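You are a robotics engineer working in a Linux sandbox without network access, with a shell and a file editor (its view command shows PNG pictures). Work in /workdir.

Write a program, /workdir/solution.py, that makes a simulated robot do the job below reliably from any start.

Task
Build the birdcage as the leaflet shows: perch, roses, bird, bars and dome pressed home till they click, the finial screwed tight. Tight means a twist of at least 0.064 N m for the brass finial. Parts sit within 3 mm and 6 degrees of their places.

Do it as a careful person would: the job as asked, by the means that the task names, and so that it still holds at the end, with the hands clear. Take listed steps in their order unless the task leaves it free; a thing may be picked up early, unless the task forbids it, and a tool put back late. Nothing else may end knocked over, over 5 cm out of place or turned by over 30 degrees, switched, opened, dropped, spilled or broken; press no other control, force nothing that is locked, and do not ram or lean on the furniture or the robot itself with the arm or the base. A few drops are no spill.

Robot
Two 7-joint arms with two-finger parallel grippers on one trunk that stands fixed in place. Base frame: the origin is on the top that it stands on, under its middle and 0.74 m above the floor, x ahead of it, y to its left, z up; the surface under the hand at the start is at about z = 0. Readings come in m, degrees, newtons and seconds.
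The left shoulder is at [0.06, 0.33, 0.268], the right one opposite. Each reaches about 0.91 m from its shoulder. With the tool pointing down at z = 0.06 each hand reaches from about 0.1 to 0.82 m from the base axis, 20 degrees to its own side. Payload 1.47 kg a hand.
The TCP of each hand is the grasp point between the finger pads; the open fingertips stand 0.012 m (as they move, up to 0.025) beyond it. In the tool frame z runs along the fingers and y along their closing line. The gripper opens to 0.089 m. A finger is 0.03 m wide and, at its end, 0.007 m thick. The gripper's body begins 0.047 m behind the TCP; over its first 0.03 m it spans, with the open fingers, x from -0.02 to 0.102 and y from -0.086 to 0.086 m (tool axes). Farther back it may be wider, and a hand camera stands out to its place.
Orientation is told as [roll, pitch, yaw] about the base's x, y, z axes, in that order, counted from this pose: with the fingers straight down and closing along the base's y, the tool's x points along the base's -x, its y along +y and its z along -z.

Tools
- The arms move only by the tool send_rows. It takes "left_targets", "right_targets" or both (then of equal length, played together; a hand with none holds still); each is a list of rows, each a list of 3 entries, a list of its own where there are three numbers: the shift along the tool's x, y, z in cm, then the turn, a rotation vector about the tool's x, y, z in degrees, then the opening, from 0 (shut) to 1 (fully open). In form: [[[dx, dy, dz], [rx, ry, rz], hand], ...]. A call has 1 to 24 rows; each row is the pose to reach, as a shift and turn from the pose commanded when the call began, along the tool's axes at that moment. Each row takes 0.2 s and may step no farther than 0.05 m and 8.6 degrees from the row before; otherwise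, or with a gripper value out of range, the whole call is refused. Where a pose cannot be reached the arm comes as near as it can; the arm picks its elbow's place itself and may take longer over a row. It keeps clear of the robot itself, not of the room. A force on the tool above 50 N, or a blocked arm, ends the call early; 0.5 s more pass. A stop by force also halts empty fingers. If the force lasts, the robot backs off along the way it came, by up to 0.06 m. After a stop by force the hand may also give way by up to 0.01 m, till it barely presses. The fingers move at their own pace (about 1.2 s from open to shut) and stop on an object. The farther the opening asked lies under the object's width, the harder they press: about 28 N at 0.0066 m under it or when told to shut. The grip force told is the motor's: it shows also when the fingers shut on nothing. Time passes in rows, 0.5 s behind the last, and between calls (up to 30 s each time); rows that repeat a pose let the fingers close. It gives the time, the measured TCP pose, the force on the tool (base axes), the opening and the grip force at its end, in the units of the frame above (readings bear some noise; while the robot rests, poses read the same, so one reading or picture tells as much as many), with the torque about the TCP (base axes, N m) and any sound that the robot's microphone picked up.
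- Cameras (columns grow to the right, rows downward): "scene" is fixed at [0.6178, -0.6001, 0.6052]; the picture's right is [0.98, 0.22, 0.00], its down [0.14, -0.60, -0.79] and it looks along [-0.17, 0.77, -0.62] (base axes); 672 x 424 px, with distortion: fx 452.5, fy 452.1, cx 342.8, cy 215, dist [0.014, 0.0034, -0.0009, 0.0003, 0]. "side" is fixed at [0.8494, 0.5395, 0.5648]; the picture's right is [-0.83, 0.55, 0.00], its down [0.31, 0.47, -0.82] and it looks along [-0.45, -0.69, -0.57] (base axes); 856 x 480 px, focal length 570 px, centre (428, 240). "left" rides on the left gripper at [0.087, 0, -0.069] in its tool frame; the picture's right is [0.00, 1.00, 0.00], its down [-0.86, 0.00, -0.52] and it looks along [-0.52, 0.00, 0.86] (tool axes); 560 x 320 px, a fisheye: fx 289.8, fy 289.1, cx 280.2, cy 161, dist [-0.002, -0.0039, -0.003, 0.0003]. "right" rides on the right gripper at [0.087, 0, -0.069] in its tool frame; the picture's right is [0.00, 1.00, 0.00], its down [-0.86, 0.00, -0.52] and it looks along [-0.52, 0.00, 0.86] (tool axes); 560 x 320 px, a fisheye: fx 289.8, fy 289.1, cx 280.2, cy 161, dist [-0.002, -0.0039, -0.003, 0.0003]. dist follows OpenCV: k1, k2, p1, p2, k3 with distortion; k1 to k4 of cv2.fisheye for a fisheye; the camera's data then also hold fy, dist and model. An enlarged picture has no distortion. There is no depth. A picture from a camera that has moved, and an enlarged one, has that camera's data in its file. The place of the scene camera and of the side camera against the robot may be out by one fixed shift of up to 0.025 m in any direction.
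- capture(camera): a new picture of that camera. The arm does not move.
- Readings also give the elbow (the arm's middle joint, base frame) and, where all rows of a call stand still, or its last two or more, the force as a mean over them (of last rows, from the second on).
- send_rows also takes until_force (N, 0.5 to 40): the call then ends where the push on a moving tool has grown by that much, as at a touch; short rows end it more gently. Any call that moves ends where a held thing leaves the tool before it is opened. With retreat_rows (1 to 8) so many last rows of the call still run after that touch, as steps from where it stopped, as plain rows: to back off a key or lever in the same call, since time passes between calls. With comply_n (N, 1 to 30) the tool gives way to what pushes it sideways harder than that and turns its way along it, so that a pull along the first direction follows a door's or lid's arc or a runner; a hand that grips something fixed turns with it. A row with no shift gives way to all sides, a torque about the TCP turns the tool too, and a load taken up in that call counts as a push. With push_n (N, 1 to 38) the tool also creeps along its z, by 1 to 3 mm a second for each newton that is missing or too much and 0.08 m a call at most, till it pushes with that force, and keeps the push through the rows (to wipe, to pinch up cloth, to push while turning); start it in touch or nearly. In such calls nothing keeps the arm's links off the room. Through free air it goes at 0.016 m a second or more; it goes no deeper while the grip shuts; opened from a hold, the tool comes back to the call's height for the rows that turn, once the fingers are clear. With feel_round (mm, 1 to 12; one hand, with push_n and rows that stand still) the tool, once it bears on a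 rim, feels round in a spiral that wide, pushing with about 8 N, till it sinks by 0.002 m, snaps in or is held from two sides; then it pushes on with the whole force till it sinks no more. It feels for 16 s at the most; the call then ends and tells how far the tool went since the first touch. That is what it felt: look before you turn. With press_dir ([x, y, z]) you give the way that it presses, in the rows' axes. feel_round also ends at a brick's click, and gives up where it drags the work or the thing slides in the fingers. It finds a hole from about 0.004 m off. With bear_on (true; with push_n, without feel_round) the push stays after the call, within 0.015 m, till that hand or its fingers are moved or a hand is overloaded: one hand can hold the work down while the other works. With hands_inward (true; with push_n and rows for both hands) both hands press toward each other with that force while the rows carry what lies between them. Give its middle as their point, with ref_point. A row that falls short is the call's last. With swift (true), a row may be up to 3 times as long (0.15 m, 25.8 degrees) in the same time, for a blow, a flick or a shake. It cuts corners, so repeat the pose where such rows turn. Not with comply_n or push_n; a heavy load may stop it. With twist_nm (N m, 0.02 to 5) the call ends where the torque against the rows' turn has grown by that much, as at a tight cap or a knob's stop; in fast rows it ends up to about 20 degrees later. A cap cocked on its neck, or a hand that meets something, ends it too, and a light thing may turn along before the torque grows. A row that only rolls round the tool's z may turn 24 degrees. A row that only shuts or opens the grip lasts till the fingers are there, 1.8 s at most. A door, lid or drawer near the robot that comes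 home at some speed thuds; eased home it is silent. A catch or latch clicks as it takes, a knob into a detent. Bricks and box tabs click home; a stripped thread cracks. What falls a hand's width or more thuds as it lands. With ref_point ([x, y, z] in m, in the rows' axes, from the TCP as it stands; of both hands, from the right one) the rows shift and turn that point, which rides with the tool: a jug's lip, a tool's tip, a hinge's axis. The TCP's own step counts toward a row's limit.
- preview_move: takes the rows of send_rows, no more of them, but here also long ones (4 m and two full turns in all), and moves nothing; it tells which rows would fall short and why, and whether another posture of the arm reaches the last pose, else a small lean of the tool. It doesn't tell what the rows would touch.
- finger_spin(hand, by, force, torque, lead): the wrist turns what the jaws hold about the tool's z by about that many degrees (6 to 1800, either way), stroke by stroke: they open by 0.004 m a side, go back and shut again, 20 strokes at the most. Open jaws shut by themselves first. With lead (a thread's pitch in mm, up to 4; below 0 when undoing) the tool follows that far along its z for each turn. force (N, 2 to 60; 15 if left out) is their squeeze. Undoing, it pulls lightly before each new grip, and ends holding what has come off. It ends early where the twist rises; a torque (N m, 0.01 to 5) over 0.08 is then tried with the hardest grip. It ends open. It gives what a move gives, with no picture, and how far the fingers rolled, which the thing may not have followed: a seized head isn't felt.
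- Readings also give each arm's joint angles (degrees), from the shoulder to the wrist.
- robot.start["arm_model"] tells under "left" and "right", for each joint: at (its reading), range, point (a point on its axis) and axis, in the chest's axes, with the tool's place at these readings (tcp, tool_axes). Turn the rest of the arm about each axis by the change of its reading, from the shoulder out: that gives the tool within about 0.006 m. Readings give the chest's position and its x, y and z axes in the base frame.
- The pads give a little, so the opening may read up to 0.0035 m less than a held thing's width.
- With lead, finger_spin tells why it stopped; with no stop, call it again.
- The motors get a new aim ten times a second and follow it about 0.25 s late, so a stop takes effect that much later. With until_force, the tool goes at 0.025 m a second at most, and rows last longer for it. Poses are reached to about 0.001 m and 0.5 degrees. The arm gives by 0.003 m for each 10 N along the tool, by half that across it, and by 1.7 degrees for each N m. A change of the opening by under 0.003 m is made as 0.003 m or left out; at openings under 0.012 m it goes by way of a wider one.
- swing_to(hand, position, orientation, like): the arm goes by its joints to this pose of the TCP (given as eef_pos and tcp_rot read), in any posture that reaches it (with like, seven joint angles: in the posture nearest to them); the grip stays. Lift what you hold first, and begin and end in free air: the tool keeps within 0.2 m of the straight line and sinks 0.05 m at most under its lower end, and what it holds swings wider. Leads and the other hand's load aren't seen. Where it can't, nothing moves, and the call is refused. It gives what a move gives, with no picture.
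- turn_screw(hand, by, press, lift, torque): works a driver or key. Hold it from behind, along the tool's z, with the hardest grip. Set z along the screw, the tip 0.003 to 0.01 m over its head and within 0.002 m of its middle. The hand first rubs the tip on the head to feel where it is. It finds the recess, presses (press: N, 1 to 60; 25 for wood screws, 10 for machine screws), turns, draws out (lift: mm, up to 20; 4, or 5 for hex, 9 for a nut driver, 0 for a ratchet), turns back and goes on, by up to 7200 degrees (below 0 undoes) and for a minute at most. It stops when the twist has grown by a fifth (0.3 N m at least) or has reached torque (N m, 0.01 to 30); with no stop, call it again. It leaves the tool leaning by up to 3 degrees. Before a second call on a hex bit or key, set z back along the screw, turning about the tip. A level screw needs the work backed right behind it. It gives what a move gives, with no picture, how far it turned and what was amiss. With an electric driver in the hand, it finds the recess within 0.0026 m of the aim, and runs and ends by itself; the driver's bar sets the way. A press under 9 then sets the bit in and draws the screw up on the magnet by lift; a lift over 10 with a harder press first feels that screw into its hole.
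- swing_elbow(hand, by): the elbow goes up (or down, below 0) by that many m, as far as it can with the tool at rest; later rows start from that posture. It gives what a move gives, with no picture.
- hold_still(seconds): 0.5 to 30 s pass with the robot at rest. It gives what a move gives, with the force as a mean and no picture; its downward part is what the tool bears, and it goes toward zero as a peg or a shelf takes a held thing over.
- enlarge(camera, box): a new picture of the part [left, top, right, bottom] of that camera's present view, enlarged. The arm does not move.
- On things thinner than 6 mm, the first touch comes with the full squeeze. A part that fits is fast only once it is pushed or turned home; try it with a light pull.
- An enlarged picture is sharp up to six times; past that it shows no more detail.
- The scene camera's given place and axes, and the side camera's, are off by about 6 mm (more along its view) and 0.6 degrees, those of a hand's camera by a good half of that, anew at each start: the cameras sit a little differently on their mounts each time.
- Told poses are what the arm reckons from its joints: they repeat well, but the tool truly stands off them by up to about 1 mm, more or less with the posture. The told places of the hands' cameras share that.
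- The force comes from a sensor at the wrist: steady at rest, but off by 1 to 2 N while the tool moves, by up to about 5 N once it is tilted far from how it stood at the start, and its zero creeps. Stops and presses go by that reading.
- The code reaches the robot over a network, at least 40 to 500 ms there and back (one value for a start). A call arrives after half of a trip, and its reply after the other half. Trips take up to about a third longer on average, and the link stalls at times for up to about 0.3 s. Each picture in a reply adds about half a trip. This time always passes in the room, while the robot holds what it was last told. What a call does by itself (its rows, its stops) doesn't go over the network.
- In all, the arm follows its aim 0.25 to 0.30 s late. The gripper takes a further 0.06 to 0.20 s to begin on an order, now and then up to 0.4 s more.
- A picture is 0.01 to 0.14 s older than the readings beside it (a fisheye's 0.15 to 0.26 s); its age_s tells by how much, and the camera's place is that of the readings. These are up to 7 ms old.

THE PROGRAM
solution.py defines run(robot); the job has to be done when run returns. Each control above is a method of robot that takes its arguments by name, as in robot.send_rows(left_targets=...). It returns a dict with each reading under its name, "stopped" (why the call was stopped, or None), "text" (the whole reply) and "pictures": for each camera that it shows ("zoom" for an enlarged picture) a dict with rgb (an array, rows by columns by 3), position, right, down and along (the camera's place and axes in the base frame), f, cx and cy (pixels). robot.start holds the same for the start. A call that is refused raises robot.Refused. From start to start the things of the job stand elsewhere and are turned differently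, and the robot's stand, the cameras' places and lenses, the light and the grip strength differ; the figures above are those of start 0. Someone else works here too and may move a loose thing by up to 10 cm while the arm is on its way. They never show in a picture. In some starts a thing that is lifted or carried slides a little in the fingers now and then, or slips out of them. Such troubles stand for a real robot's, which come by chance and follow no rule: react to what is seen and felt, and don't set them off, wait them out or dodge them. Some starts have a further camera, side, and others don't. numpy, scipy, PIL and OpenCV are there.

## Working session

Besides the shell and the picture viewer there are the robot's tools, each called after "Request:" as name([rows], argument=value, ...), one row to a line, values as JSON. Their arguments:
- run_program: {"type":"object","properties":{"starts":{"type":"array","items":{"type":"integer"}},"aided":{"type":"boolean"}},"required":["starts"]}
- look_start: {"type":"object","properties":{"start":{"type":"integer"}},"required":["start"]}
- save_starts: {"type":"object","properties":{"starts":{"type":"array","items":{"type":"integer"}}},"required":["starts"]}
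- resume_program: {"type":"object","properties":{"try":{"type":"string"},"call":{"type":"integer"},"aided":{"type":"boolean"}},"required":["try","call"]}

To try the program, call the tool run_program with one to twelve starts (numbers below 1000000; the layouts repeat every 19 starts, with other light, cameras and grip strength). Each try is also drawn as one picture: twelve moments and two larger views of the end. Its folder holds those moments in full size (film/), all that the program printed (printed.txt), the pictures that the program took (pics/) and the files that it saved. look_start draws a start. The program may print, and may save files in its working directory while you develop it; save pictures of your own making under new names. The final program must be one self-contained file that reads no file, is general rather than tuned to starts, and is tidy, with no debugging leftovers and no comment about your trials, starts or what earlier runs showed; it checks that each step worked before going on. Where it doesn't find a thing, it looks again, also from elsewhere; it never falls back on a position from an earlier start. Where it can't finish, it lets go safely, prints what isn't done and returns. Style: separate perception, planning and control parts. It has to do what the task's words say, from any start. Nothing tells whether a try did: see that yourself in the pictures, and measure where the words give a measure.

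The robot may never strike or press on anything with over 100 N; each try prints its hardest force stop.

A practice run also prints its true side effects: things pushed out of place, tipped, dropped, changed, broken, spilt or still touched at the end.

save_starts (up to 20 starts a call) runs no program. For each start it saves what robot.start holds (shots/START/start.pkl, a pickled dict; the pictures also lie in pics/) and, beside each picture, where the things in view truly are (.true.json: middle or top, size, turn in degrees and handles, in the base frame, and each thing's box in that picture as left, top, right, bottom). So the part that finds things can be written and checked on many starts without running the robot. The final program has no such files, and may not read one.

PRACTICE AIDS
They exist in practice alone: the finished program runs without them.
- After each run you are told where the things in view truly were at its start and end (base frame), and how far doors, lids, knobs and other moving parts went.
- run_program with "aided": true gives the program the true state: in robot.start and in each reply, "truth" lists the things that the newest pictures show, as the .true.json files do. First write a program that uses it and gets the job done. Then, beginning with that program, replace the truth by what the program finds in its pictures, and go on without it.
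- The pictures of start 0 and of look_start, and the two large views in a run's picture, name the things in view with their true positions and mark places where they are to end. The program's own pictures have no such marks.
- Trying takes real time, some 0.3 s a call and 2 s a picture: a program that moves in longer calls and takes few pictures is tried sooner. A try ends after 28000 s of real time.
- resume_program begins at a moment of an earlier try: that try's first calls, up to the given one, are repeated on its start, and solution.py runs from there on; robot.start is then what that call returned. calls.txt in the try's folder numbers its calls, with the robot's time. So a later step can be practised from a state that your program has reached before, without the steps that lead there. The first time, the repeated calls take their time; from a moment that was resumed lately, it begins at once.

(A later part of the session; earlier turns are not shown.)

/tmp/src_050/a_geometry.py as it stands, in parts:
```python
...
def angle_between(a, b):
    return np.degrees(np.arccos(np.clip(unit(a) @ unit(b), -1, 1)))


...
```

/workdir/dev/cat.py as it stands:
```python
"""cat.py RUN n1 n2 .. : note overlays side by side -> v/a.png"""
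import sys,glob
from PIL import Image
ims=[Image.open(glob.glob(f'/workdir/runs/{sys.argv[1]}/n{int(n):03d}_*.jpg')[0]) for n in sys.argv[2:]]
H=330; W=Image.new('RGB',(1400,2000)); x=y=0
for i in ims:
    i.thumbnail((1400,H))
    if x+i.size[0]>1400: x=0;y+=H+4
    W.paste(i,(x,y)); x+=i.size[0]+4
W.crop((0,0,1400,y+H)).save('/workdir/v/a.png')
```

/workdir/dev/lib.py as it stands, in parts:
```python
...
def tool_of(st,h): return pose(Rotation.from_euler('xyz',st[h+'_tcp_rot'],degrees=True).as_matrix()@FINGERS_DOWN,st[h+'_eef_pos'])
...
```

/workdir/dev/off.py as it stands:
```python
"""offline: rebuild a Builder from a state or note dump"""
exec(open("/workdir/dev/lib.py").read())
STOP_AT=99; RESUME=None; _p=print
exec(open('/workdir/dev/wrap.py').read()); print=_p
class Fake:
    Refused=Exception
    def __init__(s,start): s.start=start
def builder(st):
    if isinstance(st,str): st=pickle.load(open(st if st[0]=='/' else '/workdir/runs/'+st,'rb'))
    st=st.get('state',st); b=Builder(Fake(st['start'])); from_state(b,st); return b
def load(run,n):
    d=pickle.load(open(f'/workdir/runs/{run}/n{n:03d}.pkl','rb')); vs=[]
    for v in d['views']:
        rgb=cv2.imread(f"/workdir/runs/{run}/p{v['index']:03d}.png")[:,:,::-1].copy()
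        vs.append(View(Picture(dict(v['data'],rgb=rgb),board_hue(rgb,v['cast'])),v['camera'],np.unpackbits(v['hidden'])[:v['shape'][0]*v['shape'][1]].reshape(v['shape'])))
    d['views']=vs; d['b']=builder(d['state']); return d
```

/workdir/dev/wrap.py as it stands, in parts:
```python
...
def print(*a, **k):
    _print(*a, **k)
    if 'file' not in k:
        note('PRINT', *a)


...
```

Request:
run_program(starts=[157,158,159,160,161,162,163,164,165,166,167,168])

```text
start 157: the program ran to its end; ended at 1669 s after 971 calls; force stops 0; side effects: none; picture: runs/050_start157/film.png
truly, at the start (base frame, m): green cage ring middle [0.475, -0.205, 0.024], turned 90.0 degrees; turned perch middle [0.432, -0.106, 0.019], turned -121.0 degrees; china bluebird middle [0.486, -0.117, 0.021], turned -8.0 degrees; mauve paper rose middle [0.554, 0.05, 0.022], turned -31.0 degrees; mauve paper rose middle [0.388, 0.107, 0.022], turned 164.0 degrees; cage bar middle [0.345, -0.125, 0.076], turned 90.0 degrees; cage bar middle [0.345, -0.17, 0.076], turned 90.0 degrees; cage bar middle [0.345, -0.215, 0.076], turned 90.0 degrees; cage bar middle [0.345, -0.26, 0.076], turned 90.0 degrees; cage bar middle [0.345, 0.125, 0.076], turned 90.0 degrees; cage bar middle [0.345, 0.17, 0.076], turned 90.0 degrees; cage bar middle [0.345, 0.215, 0.076], turned 90.0 degrees; cage bar middle [0.345, 0.26, 0.076], turned 90.0 degrees; wire dome middle [0.486, 0.176, 0.05], turned 162.0 degrees; brass finial middle [0.329, 0.364, 0.009], turned 110.0 degrees; birdcage leaflet middle [0.173, -0.013, 0.133], turned 89.0 degrees
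truly, at the end (base frame, m): green cage ring middle [0.379, 0.003, 0.133], turned 135.0 degrees; turned perch middle [0.379, 0.003, 0.043], turned -123.0 degrees; china bluebird middle [0.379, 0.006, 0.079], turned 89.0 degrees; mauve paper rose middle [0.398, -0.018, 0.03], turned -58.0 degrees; mauve paper rose middle [0.398, 0.023, 0.03], turned 29.0 degrees; cage bar middle [0.427, -0.017, 0.077], turned -132.0 degrees; cage bar middle [0.331, 0.023, 0.077], turned -147.0 degrees; cage bar middle [0.399, 0.051, 0.077], turned -88.0 degrees; cage bar middle [0.398, -0.045, 0.077], turned -177.0 degrees; cage bar middle [0.331, -0.016, 0.077], turned 49.0 degrees; cage bar middle [0.427, 0.022, 0.077], turned -84.0 degrees; cage bar middle [0.36, 0.051, 0.077], turned 137.0 degrees; cage bar middle [0.359, -0.045, 0.077], turned -45.0 degrees; wire dome middle [0.379, 0.003, 0.169], turned -46.0 degrees; brass finial middle [0.379, 0.003, 0.213], turned -106.0 degrees
The birdcage is built.
built 15 time 1669 cpu 142 MB 409

start 158: the program ran to its end; ended at 2009 s after 1080 calls; force stops 0; side effects: none; picture: runs/050_start158/film.png
truly, at the start (base frame, m): green cage ring middle [0.475, -0.205, 0.024], turned 90.0 degrees; turned perch middle [0.357, 0.088, 0.019], turned -169.0 degrees; china bluebird middle [0.546, -0.008, 0.021], turned -59.0 degrees; mauve paper rose middle [0.525, 0.054, 0.026], turned 90.0 degrees; mauve paper rose middle [0.305, 0.179, 0.022], turned 136.0 degrees; cage bar middle [0.345, -0.125, 0.076], turned 90.0 degrees; cage bar middle [0.345, -0.17, 0.076], turned 90.0 degrees; cage bar middle [0.345, -0.215, 0.076], turned 90.0 degrees; cage bar middle [0.345, -0.26, 0.076], turned 90.0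 degrees; cage bar middle [0.345, 0.125, 0.076], turned 90.0 degrees; cage bar middle [0.345, 0.17, 0.076], turned 90.0 degrees; cage bar middle [0.345, 0.215, 0.076], turned 90.0 degrees; cage bar middle [0.345, 0.26, 0.076], turned 90.0 degrees; wire dome middle [0.491, 0.185, 0.05], turned 90.0 degrees; brass finial middle [0.48, 0.314, 0.025], turned -163.0 degrees; green cage plinth middle [0.38, 0.0, 0.02], turned 90.0 degrees
truly, at the end (base frame, m): green cage ring middle [0.379, -0.001, 0.133], turned 177.0 degrees; turned perch middle [0.379, -0.001, 0.043], turned 174.0 degrees; china bluebird middle [0.38, 0.002, 0.079], turned 84.0 degrees; mauve paper rose middle [0.398, -0.023, 0.03], turned 42.0 degrees; mauve paper rose middle [0.401, 0.019, 0.03], turned 165.0 degrees; cage bar middle [0.362, 0.048, 0.077], turned 134.0 degrees; cage bar middle [0.401, 0.046, 0.077], turned -92.0 degrees; cage bar middle [0.332, 0.021, 0.077], turned -90.0 degrees; cage bar middle [0.357, -0.048, 0.077], turned -123.0 degrees; cage bar middle [0.33, -0.018, 0.077], turned 102.0 degrees; cage bar middle [0.428, 0.017, 0.077], turned -134.0 degrees; cage bar middle [0.426, -0.023, 0.077], turned 148.0 degrees; cage bar middle [0.397, -0.05, 0.077], turned 134.0 degrees; wire dome middle [0.379, -0.001, 0.169], turned -3.0 degrees; brass finial middle [0.379, -0.001, 0.213], turned -80.0 degrees
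The bar slipped out of the fingers.
The bar slipped out of the fingers.
The birdcage is built.
built 15 time 2009 cpu 151 MB 405

start 159: the program ran to its end; ended at 1760 s after 1050 calls; force stops 0; side effects: none; picture: runs/050_start159/film.png
truly, at the start (base frame, m): green cage ring middle [0.475, -0.205, 0.024], turned 90.0 degrees; turned perch middle [0.531, -0.039, 0.019], turned 139.0 degrees; china bluebird middle [0.481, -0.071, 0.021], turned 96.0 degrees; mauve paper rose middle [0.486, 0.005, 0.022], turned 115.0 degrees; mauve paper rose middle [0.525, 0.116, 0.026], turned 90.0 degrees; cage bar middle [0.345, -0.125, 0.076], turned 90.0 degrees; cage bar middle [0.345, -0.17, 0.076], turned 90.0 degrees; cage bar middle [0.345, -0.215, 0.076], turned 90.0 degrees; cage bar middle [0.345, -0.26, 0.076], turned 90.0 degrees; cage bar middle [0.345, 0.125, 0.076], turned 90.0 degrees; cage bar middle [0.345, 0.17, 0.076], turned 90.0 degrees; cage bar middle [0.345, 0.215, 0.076], turned 90.0 degrees; cage bar middle [0.345, 0.26, 0.076], turned 90.0 degrees; wire dome middle [0.46, 0.205, 0.05], turned 90.0 degrees; brass finial middle [0.484, 0.291, 0.025], turned 4.0 degrees; green cage plinth middle [0.38, 0.0, 0.02], turned 90.0 degrees
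truly, at the end (base frame, m): green cage ring middle [0.381, -0.002, 0.133], turned -137.0 degrees; turned perch middle [0.381, -0.002, 0.043], turned -58.0 degrees; china bluebird middle [0.381, 0.001, 0.079], turned 89.0 degrees; mauve paper rose middle [0.402, 0.018, 0.03], turned 162.0 degrees; mauve paper rose middle [0.399, -0.024, 0.03], turned 43.0 degrees; cage bar middle [0.359, -0.049, 0.077], turned 13.0 degrees; cage bar middle [0.402, 0.046, 0.077], turned 147.0 degrees; cage bar middle [0.399, -0.05, 0.077], turned -14.0 degrees; cage bar middle [0.428, -0.023, 0.077], turned 89.0 degrees; cage bar middle [0.362, 0.047, 0.077], turned 117.0 degrees; cage bar middle [0.429, 0.017, 0.077], turned 166.0 degrees; cage bar middle [0.333, 0.02, 0.077], turned 42.0 degrees; cage bar middle [0.332, -0.02, 0.077], turned 12.0 degrees; wire dome middle [0.381, -0.002, 0.169], turned -137.0 degrees; brass finial middle [0.381, -0.002, 0.213], turned 89.0 degrees
The rose slipped out of the fingers.
The dome slipped out of the fingers.
The birdcage is built.
built 15 time 1760 cpu 130 MB 411

start 160: the program ran to its end; ended at 1770 s after 1005 calls; force stops 0; side effects: none; picture: runs/050_start160/film.png
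truly, at the start (base frame, m): green cage ring middle [0.475, -0.205, 0.024], turned 90.0 degrees; turned perch middle [0.485, -0.027, 0.019], turned 33.0 degrees; china bluebird middle [0.547, 0.062, 0.021], turned 69.0 degrees; mauve paper rose middle [0.482, -0.077, 0.022], turned -178.0 degrees; mauve paper rose middle [0.296, 0.186, 0.022], turned 6.0 degrees; cage bar middle [0.345, -0.125, 0.076], turned 90.0 degrees; cage bar middle [0.345, -0.17, 0.076], turned 90.0 degrees; cage bar middle [0.345, -0.215, 0.076], turned 90.0 degrees; cage bar middle [0.345, -0.26, 0.076], turned 90.0 degrees; cage bar middle [0.345, 0.125, 0.076], turned 90.0 degrees; cage bar middle [0.345, 0.17, 0.076], turned 90.0 degrees; cage bar middle [0.345, 0.215, 0.076], turned 90.0 degrees; cage bar middle [0.345, 0.26, 0.076], turned 90.0 degrees; wire dome middle [0.51, 0.193, 0.05], turned 90.0 degrees; brass finial middle [0.444, 0.345, 0.014], turned -6.0 degrees; green cage plinth middle [0.38, 0.0, 0.02], turned 90.0 degrees
truly, at the end (base frame, m): green cage ring middle [0.38, -0.002, 0.133], turned -91.0 degrees; turned perch middle [0.38, -0.002, 0.043], turned 5.0 degrees; china bluebird middle [0.38, 0.001, 0.079], turned 90.0 degrees; mauve paper rose middle [0.4, -0.024, 0.03], turned 123.0 degrees; mauve paper rose middle [0.4, 0.018, 0.03], turned 66.0 degrees; cage bar middle [0.331, -0.022, 0.077], turned -152.0 degrees; cage bar middle [0.428, 0.017, 0.077], turned -61.0 degrees; cage bar middle [0.4, 0.046, 0.077], turned 57.0 degrees; cage bar middle [0.428, -0.023, 0.077], turned -16.0 degrees; cage bar middle [0.332, 0.018, 0.077], turned 102.0 degrees; cage bar middle [0.36, 0.046, 0.077], turned 133.0 degrees; cage bar middle [0.359, -0.05, 0.077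], turned 87.0 degrees; cage bar middle [0.399, -0.051, 0.077], turned 12.0 degrees; wire dome middle [0.38, -0.002, 0.169], turned 179.0 degrees; brass finial middle [0.38, -0.002, 0.213], turned 157.0 degrees
The perch is not where it was seen.
The birdcage is built.
built 15 time 1770 cpu 149 MB 406

start 161: the program ran to its end; ended at 1977 s after 1100 calls; force stops 0; side effects: none; picture: runs/050_start161/film.png
truly, at the start (base frame, m): green cage ring middle [0.475, -0.205, 0.024], turned 90.0 degrees; turned perch middle [0.557, -0.09, 0.019], turned -147.0 degrees; china bluebird middle [0.487, 0.0, 0.021], turned 56.0 degrees; mauve paper rose middle [0.49, -0.105, 0.022], turned 33.0 degrees; mauve paper rose middle [0.3, 0.211, 0.022], turned -140.0 degrees; cage bar middle [0.345, -0.125, 0.076], turned 90.0 degrees; cage bar middle [0.345, -0.17, 0.076], turned 90.0 degrees; cage bar middle [0.345, -0.215, 0.076], turned 90.0 degrees; cage bar middle [0.345, -0.26, 0.076], turned 90.0 degrees; cage bar middle [0.345, 0.125, 0.076], turned 90.0 degrees; cage bar middle [0.345, 0.17, 0.076], turned 90.0 degrees; cage bar middle [0.345, 0.215, 0.076], turned 90.0 degrees; cage bar middle [0.345, 0.26, 0.076], turned 90.0 degrees; wire dome middle [0.495, 0.207, 0.05], turned -157.0 degrees; brass finial middle [0.263, 0.301, 0.014], turned -122.0 degrees; birdcage leaflet middle [0.164, -0.002, 0.133], turned 90.0 degrees
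truly, at the end (base frame, m): green cage ring middle [0.379, 0.001, 0.133], turned -135.0 degrees; turned perch middle [0.379, 0.001, 0.043], turned -28.0 degrees; china bluebird middle [0.379, 0.004, 0.079], turned 90.0 degrees; mauve paper rose middle [0.399, -0.019, 0.03], turned -58.0 degrees; mauve paper rose middle [0.4, 0.022, 0.03], turned 133.0 degrees; cage bar middle [0.36, -0.047, 0.077], turned -26.0 degrees; cage bar middle [0.331, 0.021, 0.077], turned 116.0 degrees; cage bar middle [0.359, 0.049, 0.077], turned 102.0 degrees; cage bar middle [0.399, -0.047, 0.077], turned 136.0 degrees; cage bar middle [0.331, -0.019, 0.077], turned -72.0 degrees; cage bar middle [0.427, 0.021, 0.077], turned 15.0 degrees; cage bar middle [0.399, 0.049, 0.077], turned -14.0 degrees; cage bar middle [0.427, -0.019, 0.077], turned -43.0 degrees; wire dome middle [0.379, 0.001, 0.169], turned 0.0 degrees; brass finial middle [0.379, 0.001, 0.213], turned 30.0 degrees
The fingers did not close on the bird.
The bar slipped out of the fingers.
The dome has turned in the fingers.
The right hand met something on its way in.
The right hand met something on its way in.
The birdcage is built.
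built 15 time 1976 cpu 172 MB 395

start 162: the program ran to its end; ended at 1660 s after 964 calls; force stops 0; side effects: none; picture: runs/050_start162/film.png
truly, at the start (base frame, m): green cage ring middle [0.475, -0.205, 0.024], turned 90.0 degrees; turned perch middle [0.553, 0.018, 0.019], turned 179.0 degrees; china bluebird middle [0.48, -0.068, 0.021], turned 78.0 degrees; mauve paper rose middle [0.541, 0.213, 0.022], turned -84.0 degrees; mauve paper rose middle [0.55, 0.114, 0.022], turned 125.0 degrees; cage bar middle [0.345, -0.125, 0.076], turned 90.0 degrees; cage bar middle [0.345, -0.17, 0.076], turned 90.0 degrees; cage bar middle [0.345, -0.215, 0.076], turned 90.0 degrees; cage bar middle [0.345, -0.26, 0.076], turned 90.0 degrees; cage bar middle [0.345, 0.125, 0.076], turned 90.0 degrees; cage bar middle [0.345, 0.17, 0.076], turned 90.0 degrees; cage bar middle [0.345, 0.215, 0.076], turned 90.0 degrees; cage bar middle [0.345, 0.26, 0.076], turned 90.0 degrees; wire dome middle [0.46, 0.205, 0.05], turned 90.0 degrees; brass finial middle [0.544, 0.379, 0.014], turned -155.0 degrees; green cage plinth middle [0.38, 0.0, 0.02], turned 90.0 degrees
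truly, at the end (base frame, m): green cage ring middle [0.378, -0.004, 0.133], turned -138.0 degrees; turned perch middle [0.378, -0.004, 0.043], turned -82.0 degrees; china bluebird middle [0.379, -0.001, 0.079], turned 86.0 degrees; mauve paper rose middle [0.398, -0.026, 0.03], turned -135.0 degrees; mauve paper rose middle [0.4, 0.016, 0.03], turned -178.0 degrees; cage bar middle [0.426, -0.026, 0.077], turned -109.0 degrees; cage bar middle [0.33, -0.022, 0.077], turned 106.0 degrees; cage bar middle [0.331, 0.018, 0.077], turned -125.0 degrees; cage bar middle [0.396, -0.053, 0.077], turned -95.0 degrees; cage bar middle [0.357, -0.051, 0.077], turned -169.0 degrees; cage bar middle [0.4, 0.043, 0.077], turned 15.0 degrees; cage bar middle [0.427, 0.014, 0.077], turned -45.0 degrees; cage bar middle [0.361, 0.045, 0.077], turned 163.0 degrees; wire dome middle [0.378, -0.004, 0.169], turned 87.0 degrees; brass finial middle [0.378, -0.004, 0.213], turned -86.0 degrees
The birdcage is built.
built 15 time 1660 cpu 100 MB 397

start 163: the program ran to its end; ended at 2132 s after 1206 calls; force stops 0; side effects: bc rose broken; picture: runs/050_start163/film.png
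truly, at the start (base frame, m): green cage ring middle [0.475, -0.205, 0.024], turned 90.0 degrees; turned perch middle [0.264, -0.098, 0.008], turned -8.0 degrees; china bluebird middle [0.541, 0.19, 0.021], turned 91.0 degrees; mauve paper rose middle [0.553, 0.056, 0.022], turned -163.0 degrees; mauve paper rose middle [0.385, 0.098, 0.022], turned -106.0 degrees; cage bar middle [0.345, -0.125, 0.076], turned 90.0 degrees; cage bar middle [0.345, -0.17, 0.076], turned 90.0 degrees; cage bar middle [0.345, -0.215, 0.076], turned 90.0 degrees; cage bar middle [0.345, -0.26, 0.076], turned 90.0 degrees; cage bar middle [0.345, 0.125, 0.076], turned 90.0 degrees; cage bar middle [0.345, 0.17, 0.076], turned 90.0 degrees; cage bar middle [0.345, 0.215, 0.076], turned 90.0 degrees; cage bar middle [0.345, 0.26, 0.076], turned 90.0 degrees; wire dome middle [0.46, 0.205, 0.05], turned 90.0 degrees; brass finial middle [0.547, 0.259, 0.025], turned 11.0 degrees; green cage plinth middle [0.38, 0.0, 0.02], turned 90.0 degrees
truly, at the end (base frame, m): green cage ring middle [0.38, 0.0, 0.133], turned -90.0 degrees; turned perch middle [0.38, 0.0, 0.043], turned -171.0 degrees; china bluebird middle [0.38, 0.003, 0.079], turned 90.0 degrees; mauve paper rose middle [0.4, -0.022, 0.03], turned 154.0 degrees; mauve paper rose middle [0.4, 0.02, 0.03], turned 58.0 degrees; cage bar middle [0.4, 0.048, 0.077], turned -179.0 degrees; cage bar middle [0.332, 0.02, 0.077], turned -178.0 degrees; cage bar middle [0.4, -0.048, 0.077], turned 123.0 degrees; cage bar middle [0.428, -0.02, 0.077], turned 92.0 degrees; cage bar middle [0.36, 0.048, 0.077], turned 18.0 degrees; cage bar middle [0.332, -0.02, 0.077], turned -136.0 degrees; cage bar middle [0.428, 0.019, 0.077],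 turned -179.0 degrees; cage bar middle [0.36, -0.048, 0.077], turned -28.0 degrees; wire dome middle [0.38, 0.0, 0.169], turned 45.0 degrees; brass finial middle [0.38, 0.0, 0.213], turned -105.0 degrees
The rose slipped out of the fingers.
The bird slipped out of the fingers.
The dome slipped out of the fingers.
The finial slipped out of the fingers.
The birdcage is built.
built 15 time 2132 cpu 262 MB 398

start 164: the program ran to its end; ended at 1672 s after 1045 calls; force stops 0; side effects: none; picture: runs/050_start164/film.png
truly, at the start (base frame, m): green cage ring middle [0.475, -0.205, 0.024], turned 90.0 degrees; turned perch middle [0.483, 0.007, 0.019], turned -128.0 degrees; china bluebird middle [0.463, -0.101, 0.021], turned -5.0 degrees; mauve paper rose middle [0.564, -0.019, 0.022], turned -160.0 degrees; mauve paper rose middle [0.56, 0.148, 0.022], turned 54.0 degrees; cage bar middle [0.345, -0.125, 0.076], turned 90.0 degrees; cage bar middle [0.345, -0.17, 0.076], turned 90.0 degrees; cage bar middle [0.345, -0.215, 0.076], turned 90.0 degrees; cage bar middle [0.345, -0.26, 0.076], turned 90.0 degrees; cage bar middle [0.345, 0.125, 0.076], turned 90.0 degrees; cage bar middle [0.345, 0.17, 0.076], turned 90.0 degrees; cage bar middle [0.345, 0.215, 0.076], turned 90.0 degrees; cage bar middle [0.345, 0.26, 0.076], turned 90.0 degrees; wire dome middle [0.46, 0.205, 0.05], turned 90.0 degrees; brass finial middle [0.311, 0.275, 0.025], turned -111.0 degrees; green cage plinth middle [0.38, 0.0, 0.02], turned 90.0 degrees
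truly, at the end (base frame, m): green cage ring middle [0.382, -0.002, 0.133], turned 84.0 degrees; turned perch middle [0.382, -0.002, 0.043], turned -111.0 degrees; china bluebird middle [0.382, 0.001, 0.079], turned 85.0 degrees; mauve paper rose middle [0.4, -0.025, 0.03], turned 137.0 degrees; mauve paper rose middle [0.404, 0.018, 0.03], turned 177.0 degrees; cage bar middle [0.358, -0.048, 0.077], turned 163.0 degrees; cage bar middle [0.431, 0.014, 0.077], turned -14.0 degrees; cage bar middle [0.405, 0.045, 0.077], turned -3.0 degrees; cage bar middle [0.428, -0.025, 0.077], turned -18.0 degrees; cage bar middle [0.366, 0.048, 0.077], turned -102.0 degrees; cage bar middle [0.335, 0.022, 0.077], turned -129.0 degrees; cage bar middle [0.398, -0.051, 0.077], turned -96.0 degrees; cage bar middle [0.332, -0.018, 0.077], turned -140.0 degrees; wire dome middle [0.382, -0.002, 0.169], turned -5.0 degrees; brass finial middle [0.382, -0.002, 0.213], turned 5.0 degrees
The rose is not where it was seen.
The birdcage is built.
built 15 time 1672 cpu 141 MB 392

start 165: the program ran to its end; ended at 1668 s after 963 calls; force stops 0; side effects: none; picture: runs/050_start165/film.png
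truly, at the start (base frame, m): green cage ring middle [0.475, -0.205, 0.024], turned 90.0 degrees; turned perch middle [0.409, -0.091, 0.019], turned 162.0 degrees; china bluebird middle [0.547, -0.03, 0.021], turned -13.0 degrees; mauve paper rose middle [0.472, -0.107, 0.022], turned -126.0 degrees; mauve paper rose middle [0.299, 0.181, 0.022], turned -161.0 degrees; cage bar middle [0.345, -0.125, 0.076], turned 90.0 degrees; cage bar middle [0.345, -0.17, 0.076], turned 90.0 degrees; cage bar middle [0.345, -0.215, 0.076], turned 90.0 degrees; cage bar middle [0.345, -0.26, 0.076], turned 90.0 degrees; cage bar middle [0.345, 0.125, 0.076], turned 90.0 degrees; cage bar middle [0.345, 0.17, 0.076], turned 90.0 degrees; cage bar middle [0.345, 0.215, 0.076], turned 90.0 degrees; cage bar middle [0.345, 0.26, 0.076], turned 90.0 degrees; wire dome middle [0.43, 0.203, 0.05], turned -62.0 degrees; brass finial middle [0.266, 0.291, 0.014], turned -179.0 degrees; green cage plinth middle [0.38, 0.0, 0.02], turned 90.0 degrees
truly, at the end (base frame, m): green cage ring middle [0.381, 0.0, 0.133], turned 133.0 degrees; turned perch middle [0.381, 0.001, 0.043], turned 148.0 degrees; china bluebird middle [0.381, 0.004, 0.079], turned 89.0 degrees; mauve paper rose middle [0.401, -0.022, 0.03], turned 111.0 degrees; mauve paper rose middle [0.402, 0.022, 0.03], turned -117.0 degrees; cage bar middle [0.4, -0.048, 0.077], turned -20.0 degrees; cage bar middle [0.429, -0.021, 0.077], turned -34.0 degrees; cage bar middle [0.333, -0.018, 0.077], turned -82.0 degrees; cage bar middle [0.36, -0.047, 0.077], turned -173.0 degrees; cage bar middle [0.334, 0.022, 0.077], turned 98.0 degrees; cage bar middle [0.43, 0.019, 0.077], turned -168.0 degrees; cage bar middle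 [0.402, 0.048, 0.077], turned 30.0 degrees; cage bar middle [0.363, 0.049, 0.077], turned 161.0 degrees; wire dome middle [0.381, 0.0, 0.169], turned 88.0 degrees; brass finial middle [0.381, 0.0, 0.213], turned -17.0 degrees
The birdcage is built.
built 15 time 1668 cpu 145 MB 403

start 166: the program ran to its end; ended at 1664 s after 1035 calls; force stops 0; side effects: none; picture: runs/050_start166/film.png
truly, at the start (base frame, m): green cage ring middle [0.475, -0.205, 0.024], turned 90.0 degrees; turned perch middle [0.314, -0.105, 0.019], turned 82.0 degrees; china bluebird middle [0.532, -0.05, 0.022], turned 122.0 degrees; mauve paper rose middle [0.565, 0.195, 0.022], turned 89.0 degrees; mauve paper rose middle [0.562, 0.131, 0.022], turned 153.0 degrees; cage bar middle [0.345, -0.125, 0.076], turned 90.0 degrees; cage bar middle [0.345, -0.17, 0.076], turned 90.0 degrees; cage bar middle [0.345, -0.215, 0.076], turned 90.0 degrees; cage bar middle [0.345, -0.26, 0.076], turned 90.0 degrees; cage bar middle [0.345, 0.125, 0.076], turned 90.0 degrees; cage bar middle [0.345, 0.17, 0.076], turned 90.0 degrees; cage bar middle [0.345, 0.215, 0.076], turned 90.0 degrees; cage bar middle [0.345, 0.26, 0.076], turned 90.0 degrees; wire dome middle [0.46, 0.205, 0.05], turned 90.0 degrees; brass finial middle [0.421, 0.312, 0.025], turned 34.0 degrees; green cage plinth middle [0.38, 0.0, 0.02], turned 90.0 degrees
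truly, at the end (base frame, m): green cage ring middle [0.38, -0.002, 0.133], turned 179.0 degrees; turned perch middle [0.379, -0.002, 0.043], turned 98.0 degrees; china bluebird middle [0.379, 0.001, 0.079], turned 90.0 degrees; mauve paper rose middle [0.4, 0.019, 0.03], turned 147.0 degrees; mauve paper rose middle [0.399, -0.024, 0.03], turned 105.0 degrees; cage bar middle [0.427, -0.022, 0.077], turned 14.0 degrees; cage bar middle [0.331, -0.021, 0.077], turned 117.0 degrees; cage bar middle [0.428, 0.018, 0.077], turned -148.0 degrees; cage bar middle [0.332, 0.018, 0.077], turned -2.0 degrees; cage bar middle [0.359, -0.05, 0.077], turned -165.0 degrees; cage bar middle [0.4, 0.046, 0.077], turned 22.0 degrees; cage bar middle [0.36, 0.046, 0.077], turned 107.0 degrees; cage bar middle [0.399, -0.05, 0.077], turned 124.0 degrees; wire dome middle [0.38, -0.002, 0.169], turned -46.0 degrees; brass finial middle [0.38, -0.002, 0.213], turned 138.0 degrees; green cage plinth middle [0.379, -0.002, 0.02], turned 90.0 degrees
The bird did not find its seat.
The dome is not where it was seen.
The left hand has no way to its aim.
The birdcage is built.
built 15 time 1664 cpu 121 MB 454

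start 167: the program ran to its end; ended at 1865 s after 958 calls; force stops 0; side effects: none; picture: runs/050_start167/film.png
truly, at the start (base frame, m): green cage ring middle [0.475, -0.205, 0.024], turned 90.0 degrees; turned perch middle [0.459, -0.091, 0.019], turned 167.0 degrees; china bluebird middle [0.554, 0.179, 0.021], turned 135.0 degrees; mauve paper rose middle [0.525, 0.054, 0.026], turned 90.0 degrees; mauve paper rose middle [0.558, -0.097, 0.022], turned 169.0 degrees; cage bar middle [0.345, -0.125, 0.076], turned 90.0 degrees; cage bar middle [0.345, -0.17, 0.076], turned 90.0 degrees; cage bar middle [0.345, -0.215, 0.076], turned 90.0 degrees; cage bar middle [0.345, -0.26, 0.076], turned 90.0 degrees; cage bar middle [0.345, 0.125, 0.076], turned 90.0 degrees; cage bar middle [0.345, 0.17, 0.076], turned 90.0 degrees; cage bar middle [0.345, 0.215, 0.076], turned 90.0 degrees; cage bar middle [0.345, 0.26, 0.076], turned 90.0 degrees; wire dome middle [0.46, 0.205, 0.05], turned 90.0 degrees; brass finial middle [0.267, 0.273, 0.014], turned 170.0 degrees; green cage plinth middle [0.38, 0.0, 0.02], turned 90.0 degrees
truly, at the end (base frame, m): green cage ring middle [0.38, 0.0, 0.133], turned 134.0 degrees; turned perch middle [0.38, 0.0, 0.043], turned 174.0 degrees; china bluebird middle [0.38, 0.003, 0.079], turned 91.0 degrees; mauve paper rose middle [0.399, -0.021, 0.03], turned 40.0 degrees; mauve paper rose middle [0.4, 0.022, 0.03], turned -88.0 degrees; cage bar middle [0.399, -0.048, 0.077], turned 60.0 degrees; cage bar middle [0.359, -0.047, 0.077], turned 149.0 degrees; cage bar middle [0.4, 0.048, 0.077], turned 120.0 degrees; cage bar middle [0.36, 0.049, 0.077], turned -58.0 degrees; cage bar middle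 [0.332, 0.021, 0.077], turned -91.0 degrees; cage bar middle [0.428, 0.02, 0.077], turned -92.0 degrees; cage bar middle [0.331, -0.019, 0.077], turned 148.0 degrees; cage bar middle [0.427, -0.02, 0.077], turned 88.0 degrees; wire dome middle [0.38, 0.0, 0.169], turned -136.0 degrees; brass finial middle [0.38, 0.0, 0.213], turned -26.0 degrees
The birdcage is built.
built 15 time 1865 cpu 104 MB 393

start 168: the program ran to its end; ended at 1775 s after 924 calls; force stops 0; side effects: none; picture: runs/050_start168/film.png
truly, at the start (base frame, m): green cage ring middle [0.475, -0.105, 0.024], turned 90.0 degrees; turned perch middle [0.494, -0.006, 0.019], turned -92.0 degrees; china bluebird middle [0.524, 0.044, 0.021], turned 152.0 degrees; mauve paper rose middle [0.559, 0.295, 0.022], turned -168.0 degrees; mauve paper rose middle [0.387, 0.198, 0.022], turned -104.0 degrees; cage bar middle [0.345, -0.025, 0.076], turned 90.0 degrees; cage bar middle [0.345, -0.07, 0.076], turned 90.0 degrees; cage bar middle [0.345, -0.115, 0.076], turned 90.0 degrees; cage bar middle [0.345, -0.16, 0.076], turned 90.0 degrees; cage bar middle [0.345, 0.225, 0.076], turned 90.0 degrees; cage bar middle [0.345, 0.27, 0.076], turned 90.0 degrees; cage bar middle [0.345, 0.315, 0.076], turned 90.0 degrees; cage bar middle [0.345, 0.36, 0.076], turned 90.0 degrees; wire dome middle [0.46, 0.305, 0.05], turned 90.0 degrees; brass finial middle [0.462, 0.476, 0.014], turned -26.0 degrees; birdcage leaflet middle [0.166, -0.032, 0.133], turned 89.0 degrees
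truly, at the end (base frame, m): green cage ring middle [0.378, 0.099, 0.133], turned -134.0 degrees; turned perch middle [0.378, 0.099, 0.043], turned -154.0 degrees; china bluebird middle [0.378, 0.101, 0.079], turned 92.0 degrees; mauve paper rose middle [0.399, 0.078, 0.03], turned 153.0 degrees; mauve paper rose middle [0.397, 0.121, 0.03], turned -43.0 degrees; cage bar middle [0.396, 0.147, 0.077], turned -61.0 degrees; cage bar middle [0.356, 0.146, 0.077], turned 13.0 degrees; cage bar middle [0.399, 0.051, 0.077], turned 92.0 degrees; cage bar middle [0.427, 0.08, 0.077], turned 62.0 degrees; cage bar middle [0.331, 0.077, 0.077], turned 138.0 degrees; cage bar middle [0.36, 0.05, 0.077], turned -73.0 degrees; cage bar middle [0.425, 0.12, 0.077], turned 60.0 degrees; cage bar middle [0.329, 0.117, 0.077], turned 119.0 degrees; wire dome middle [0.378, 0.099, 0.169], turned -179.0 degrees; brass finial middle [0.378, 0.099, 0.213], turned 39.0 degrees; birdcage leaflet middle [0.166, -0.032, 0.133], turned 89.0 degrees
The birdcage is built.
built 15 time 1775 cpu 131 MB 462
```

```bash
cd /workdir; grep -n "crack" runs/050_start*/log.txt | cut -c1-200; W=150 ./L 050_start163 100 420 | grep -vE " press |ready" | awk '{$3=""; print}' | head -80
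```

```text
runs/050_start163/log.txt:213: 295  560.9   140     send_rows None ['heard: crack'] 
101 194.4  grasp 0 0.0132 28.1 [-0.3 0.1 -0.3]
115 219.7  gauge perch 0.6975779 [-0.21 -0.14 -1.51 -0.19 0.04 0.16] [-0.032 -0.0527 0.0192 0.0002 -0.0001 0. ] [009]
122 231.9  sight 0.98191637 [ 0.364 -0.3664 -0.0372 -0.0116 -0.2055 0.2321] [010]
124 237.4  peck [0. 0. 0.] 6.97 [0. 0. 0.] [-0.07 -0.08 3.03]
137 252.3  send_rows None ['heard: snap']
138 254.3  pressed True [-0.4695 -0.0786 0.0298]
140 257.2  step 1
146 274.2  inspect rose True 0.7574 [0.5503 0.0544 0.027 ] [0. 0. 1.] [011]
149 279.5  inspect rose True 0.7574 [0.5528 0.056 0.022 ] [0. 0. 1.] [012]
149 279.5  pick left 1 True [0.5528 0.056 0.0436] [ 0. 0. -1.] 0.0437
153 285.2  inspect rose True 0.7574 [0.5526 0.056 0.022 ] [0. 0. 1.] [013]
157 292.5  grasp 0.027 0.0296 5.5 [-0.4 0. 0. ]
159 295.9  grasp 0.02414 0.0292 15.5 [-0.3 0. 0.1]
159 295.9  withdrawal [ 0. 0. 45.] 0
173 320.8  gauge rose 0.97378993 [-0.6982 -0.4451 0.2671 0.047 0.2094 -0.0201] [ 0.0002 0.0001 0.0176 0. 0. -0. ] [014]
181 333.6  sight 0.9816145 [-0.5221 -0.3789 0.2139 0.0119 0.0698 -0.2285] [015]
183 339.2  peck [0. 0. 0.] 6.453 [ 0.2 -0.1 0.1] [ 0.16 -0.03 2.55]
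195 353.9  pressed False [ 0.06 -0.13 1.25]
205 371.2  send_rows None ['heard: snap']
206 372.3  tamped True [-0.006 -0.2682 0.2281]
207 374.1  step 2
212 391.5  inspect rose True 0.8396 [0.383 0.0974 0.027 ] [0. 0. 1.] [016]
217 398.9  inspect rose True 0.8396 [0.3857 0.0974 0.022 ] [0. 0. 1.] [017]
217 398.9  pick left 21 True [0.3876 0.0902 0.0427] [-0.036 0.1344 -0.9903] 0.0437
221 412.0  inspect rose True 0.8396 [0.3856 0.0974 0.022 ] [0. 0. 1.] [018]
225 419.6  grasp 0.027 0.0312 16.1 [-0.2 -0.4 0.4]
225 419.6  withdrawal [ 1.62 -6.05 44.56] 0
234 436.2  swing_to stopped (left hand): the held thing left the tool; the commanded pose is now the measured one ['heard: thud']
234 436.2 
234 436.2  PRINT The rose slipped out of the fingers.
234 436.2  step 2
267 466.7  survey [019]
267 466.7  step 2 surveyed
271 502.5  inspect rose True 0.7055 [ 0.4119 -0.1021 0.023 ] [-0.3741 0.3741 -0.8486] [020]
275 510.4  inspect rose True 0.7055 [ 0.4134 -0.1022 0.023 ] [-0.4582 0.2646 -0.8486] [021]
275 510.4  pick right 35 False [ 0.4267 -0.1099 0.0476] [-0.4582 0.2646 -0.8486] 0.0158
279 516.1  inspect rose True 0.7055 [ 0.4136 -0.1022 0.023 ] [-0.4888 0.2025 -0.8486] [022]
283 524.0  grasp 0 0.004 25.5 [0.5 0.3 0.6]
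283 524.0  withdrawal [22. -9.11 38.19] 0
289 549.5  handover 0.6455 [1.34 0.21 0.07 0. 0. 0. ] [023]
293 557.5  grasp 0.027 0.03 9.3 [-0.2 1.7 -1.6]
295 560.9  send_rows None ['heard: crack']
295 560.9  grasp 0.02505 0.0288 10.9 [-0.4 1.5 -1.9]
297 564.3  grasp 0.02348 0.028 14.2 [-0.1 1.5 -1.9]
302 572.8  refused swing_to was refused: it found no way there; nothing moved
304 576.0  refused swing_to was refused: it found no way there; nothing moved
305 576.0  refused swing_to was refused: it found no way there; nothing moved
307 577.7  refused swing_to was refused: it found no way there; nothing moved
309 579.1  refused swing_to was refused: it found no way there; nothing moved
311 580.5  refused swing_to was refused: it found no way there; nothing moved
313 582.0  refused swing_to was refused: it found no way there; nothing moved
315 583.9  refused swing_to was refused: it found no way there; nothing moved
328 607.8  gauge rose 0.93401265 [ 0.38 -0.52 -0.27 0.62 -3.25 -0.1 ] [ 0.0068 -0. -0.0086 0. 0. -0. ] [024]
336 620.9  sight 0.98344773 [-0.6855 0.2298 -0.1339 0.0085 0.0651 -0.0417] [025]
338 626.4  peck [0. 0. 0.] 5.96 [-0.3 -0.2 -0.1] [-0.44 0.04 3.04]
348 639.3  pressed False [-0.44 -0.16 2.74]
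358 659.9  send_rows None ['heard: snap']
359 661.1  tamped True [-0.1051 -0.1733 0.4792]
360 662.8  step 3
364 672.3  inspect bird True 0.6415 [0.5404 0.1892 0.0236] [ 0.9337 -0.0132 -0.3578] [026]
364 672.3  pick left True False [0.5446 0.1933 0.0354] [-0. 0. -1.] 0.061
368 679.7  inspect bird True 0.6415 [0.5412 0.1895 0.0235] [ 0.9347 -0.0099 -0.3552] [027]
372 687.7  grasp 0 0.048 26.8 [-0.5 0.3 2.5]
372 687.7  withdrawal [-0.12 -0.16 45. ] 0
373 689.3  send_rows stopped in row 4 (left hand): the held thing left the tool; the commanded pose is now the measured one []
373 689.3 
373 689.3  PRINT The bird slipped out of the fingers.
373 689.3  step 3
405 715.7  survey [028]
405 715.7  step 3 surveyed
410 732.5  inspect bird True 0.6488 [0.542 0.1935 0.0236] [ 0.9187 0.1634 -0.3595] [029]
410 732.5  pick left 62 False [0.5243 0.1786 0.0514] [-0.3948 0.3691 -0.8414] 0.0158
414 740.8  inspect bird True 0.6488 [0.5427 0.1937 0.0236] [ 0.9212 0.1622 -0.3536] [030]
418 748.1  grasp 0 0.004 25.5 [-1.3 0.4 -0.6]
418 748.1  withdrawal [ 17.5 -16.5 38.03] 0
```

```bash
cd /workdir; python3 - <<'EOF'
import glob,re,numpy as np
seqs=[]
for f in sorted(glob.glob('runs/0*_start*/log.txt')):
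    L=open(f,errors='ignore').read().splitlines(); cur=None; ctx=''
    for i,l in enumerate(L):
        t=l.split()
        if len(t)<4: continue
        if t[3]=='pick': ctx='pick '+' '.join(t[4:7])
        if t[3]=='handover': ctx='HANDOVER'
        m=re.search(r' grasp (0\.0\d+) (\S+) (\S+)',l)
        if m and float(m[1])>0.008:
            if cur is None: cur=[f.split('/')[1],t[0],ctx,[]]; seqs.append(cur)
            cur[3].append(f'{float(m[1])*1000:.1f}/{float(m[2])*1000:.1f}/{m[3]}')
        elif 'crack' in l:
            if cur is None: cur=[f.split('/')[1],t[0],ctx,[]]; seqs.append(cur)
            cur[3].append('CRACK')
        elif 'grip waits' in l:
            if cur: cur[3].append('w')
        else: cur=None
print(len(seqs))
for s in seqs:
    if s[2]=='HANDOVER' or 'CRACK' in s[3]: print(*s[:3],*s[3])
print()
for s in seqs:
    if s[0][:3] in('042','050') and s[2]!='HANDOVER': print(s[0][-3:],*s[3],end=' | ')
EOF
```

```text
274
030_start65 321 HANDOVER 29.7/32.4/5.7
031_start92 462 HANDOVER 29.7/31.2/3.7 26.6/29.7/11.2
031_start94 256 HANDOVER 29.7/30.9/2.7 26.3/30.9/10
032_start107 213 HANDOVER 29.7/32.8/6.6
032_start108 320 HANDOVER 29.7/32.3/4.5 26.6/31.9/11
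032_start111 444 HANDOVER 29.7/32.4/7.6
032_start111 542 HANDOVER 29.7/30.4/0.6 25.8/30.0/12.9
035_start114 294 HANDOVER 29.7/30.0/0.7 25.7/30.0/10.7 24.1/29.1/12 22.8/28.5/13.3
035_start116 316 HANDOVER 29.7/32.6/7.9 27.4/32.3/11.7 26.0/31.7/12.5 24.8/30.4/14.1
035_start118 259 HANDOVER 29.7/30.0/0.3 25.6/29.6/7.4 23.2/29.2/14.6
036_start136 359 HANDOVER CRACK 29.7/28.0/18.5 28.8/29.2/0 24.6/28.8/14.8
042_start155 351 HANDOVER 27.0/30.7/8.3 24.8/30.7/13.4
050_start163 293 HANDOVER 27.0/30.0/9.3 CRACK 25.1/28.8/10.9 23.5/28.0/14.2

145 27.0/32.4/15.7 | 145 27.0/30.8/7.8 24.7/30.4/15.9 | 146 27.0/32.0/11 25.4/32.0/16.1 | 146 27.0/31.3/8 24.7/31.0/12.8 23.6/30.2/18.5 | 147 27.0/31.5/15.9 | 147 27.0/30.3/12.3 25.8/29.7/12.3 24.5/29.7/17.1 | 147 27.0/30.9/13.4 | 148 27.0/30.4/10.2 25.3/30.4/15.4 | 148 27.0/31.7/12.8 25.9/31.7/18.3 | 149 27.0/30.4/6.2 24.3/29.9/13.3 | 149 27.0/31.9/13.4 | 149 27.0/31.9/13.1 | 150 27.0/30.5/8.1 24.8/30.0/15.5 | 150 27.0/30.5/7.9 24.7/30.5/16 | 151 27.0/32.6/17.1 | 151 27.0/32.0/16.8 | 152 27.0/31.1/11.1 25.5/31.1/13.6 | 152 27.0/29.2/3 23.6/28.8/11.3 22.1/28.8/16.2 | 153 27.0/32.8/16.8 | 153 27.0/32.8/18.3 | 154 27.0/29.7/6.2 24.3/29.2/12.6 23.1/29.2/15.3 | 154 27.0/31.3/10.4 25.3/31.3/15.7 | 155 27.0/30.7/9.1 25.0/30.7/12.6 23.8/30.7/16.4 | 155 27.0/30.3/6.1 24.3/30.0/11.9 23.0/30.0/16.5 | 155 31.0/31.1/0.9 27.1/30.7/8 24.8/30.7/12.4 23.6/30.7/16.3 | 156 27.0/30.7/6.7 24.4/30.4/16 | 156 27.0/32.3/13.2 | 157 27.0/31.9/10.5 25.3/31.9/16.2 | 157 27.0/31.3/9.3 25.1/31.3/15.7 | 158 27.0/31.4/9 25.0/30.7/15.8 | 158 27.0/30.7/6.5 24.4/30.4/13.7 | 159 27.0/30.4/12.5 25.8/30.4/16.1 | 159 27.0/30.4/10.4 25.3/30.0/15.4 | 159 27.0/30.8/14 | 160 27.0/32.0/12.3 25.8/32.0/16.3 | 160 27.0/30.7/8.2 24.8/30.5/13.8 | 161 27.0/31.5/13 25.9/31.5/16 | 161 27.0/32.0/13.1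 | 162 27.0/31.2/13.5 | 162 27.0/30.4/9.6 25.1/30.4/15.8 | 163 27.0/29.6/5.5 24.1/29.2/15.5 | 163 27.0/31.2/16.1 | 164 27.0/30.7/8 24.7/30.7/12.8 23.6/30.7/16.7 | 164 32.0/33.3/2.4 28.4/32.8/11 26.9/32.8/14.2 | 164 33.0/32.8/0.1 28.9/31.7/4.9 25.9/31.2/12 24.5/31.2/16 | 164 27.0/30.7/9.8 25.2/30.7/13.5 | 165 27.0/31.9/16.7 | 165 27.0/30.8/13.3 | 166 27.0/31.7/14.5 | 166 27.0/30.4/12.5 25.8/30.4/14.8 | 167 27.0/30.8/10.7 25.4/30.8/15.1 | 167 27.0/29.6/3.1 23.6/29.3/14.1 | 168 27.0/30.4/8 24.7/30.0/13.6 | 168 27.0/31.6/13.1 | 
```

```bash
cd /workdir; cat > dev/t66.py <<'EOF'
exec(open("/workdir/dev/off.py").read())
import re
for f in sorted(glob.glob('/workdir/runs/0[345]*_start*/log.txt')):
    L=open(f,errors='ignore').read().splitlines()
    for i,l in enumerate(L):
        m=re.search(r' handover .*\[(\d+)\]$',l)
        if not m: continue
        nxt=L[i+1:i+8]; g=[x for x in nxt if re.search(r' grasp 0\.0[23]',x)]
        if not g: continue
        try: st=pickle.load(open(f[:-7]+f'n{m[1]}.pkl','rb'))['state']
        except Exception as e: print(f,e); continue
        T={h:tool_of(st['readings'],h) for h in ('left','right')}
        gi=[h for h,(d,_,load,_) in zip(('left','right'),st['hands']) if load][0]; ta='left' if gi=='right' else 'right'
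        a=angle_between(T[gi][:3,1],T[ta][:3,1]); 
        push=[np.array(re.search(r'\[(.*)\]',x)[1].split(),float) for x in g]
        print(f.split('/')[3],'closing axes',round(min(a,180-a)),'z axes',round(angle_between(T[gi][:3,2],T[ta][:3,2])),'lateral',[round(float(p@T[ta][:3,1]),1) for p in push],'axial',[round(float(p@T[ta][:3,2]),1) for p in push],'CRACK' if any('crack' in x for x in nxt) else '')
EOF
python3 dev/t66.py; python3 dev/cat.py 050_start163 22 23 24
```

```text
030_start65 closing axes 4 z axes 180 lateral [-0.3] axial [-0.2] 
031_start92 closing axes 47 z axes 180 lateral [0.4, 0.5] axial [-0.7, -2.4] 
031_start94 closing axes 0 z axes 180 lateral [-2.1, -2.0] axial [-1.1, -1.3] 
032_start107 closing axes 0 z axes 180 lateral [0.1] axial [1.1] 
032_start108 closing axes 4 z axes 180 lateral [2.9, 3.0] axial [2.6, 2.6] 
032_start111 closing axes 2 z axes 180 lateral [-3.9] axial [5.9] 
032_start111 closing axes 2 z axes 180 lateral [-1.8, -1.4] axial [-2.2, -2.1] 
035_start114 closing axes 0 z axes 180 lateral [0.4, 0.1, -0.3, -0.8] axial [0.2, 0.5, 0.2, 0.3] 
035_start116 closing axes 2 z axes 180 lateral [2.5, 2.2, 3.4, 3.2] axial [-0.3, -0.1, -0.9, -0.9] 
035_start118 closing axes 41 z axes 180 lateral [-0.4, 0.2, 0.2] axial [-0.6, -0.8, -0.7] 
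036_start136 closing axes 0 z axes 180 lateral [-0.2, -0.3, -0.4] axial [-0.4, -0.2, -0.3] CRACK
042_start155 closing axes 1 z axes 180 lateral [1.5, 0.5] axial [-0.9, -0.8] 
050_start163 closing axes 2 z axes 180 lateral [-0.7, -1.0, -0.7] axial [-1.7, -1.5, -1.5] CRACK
```

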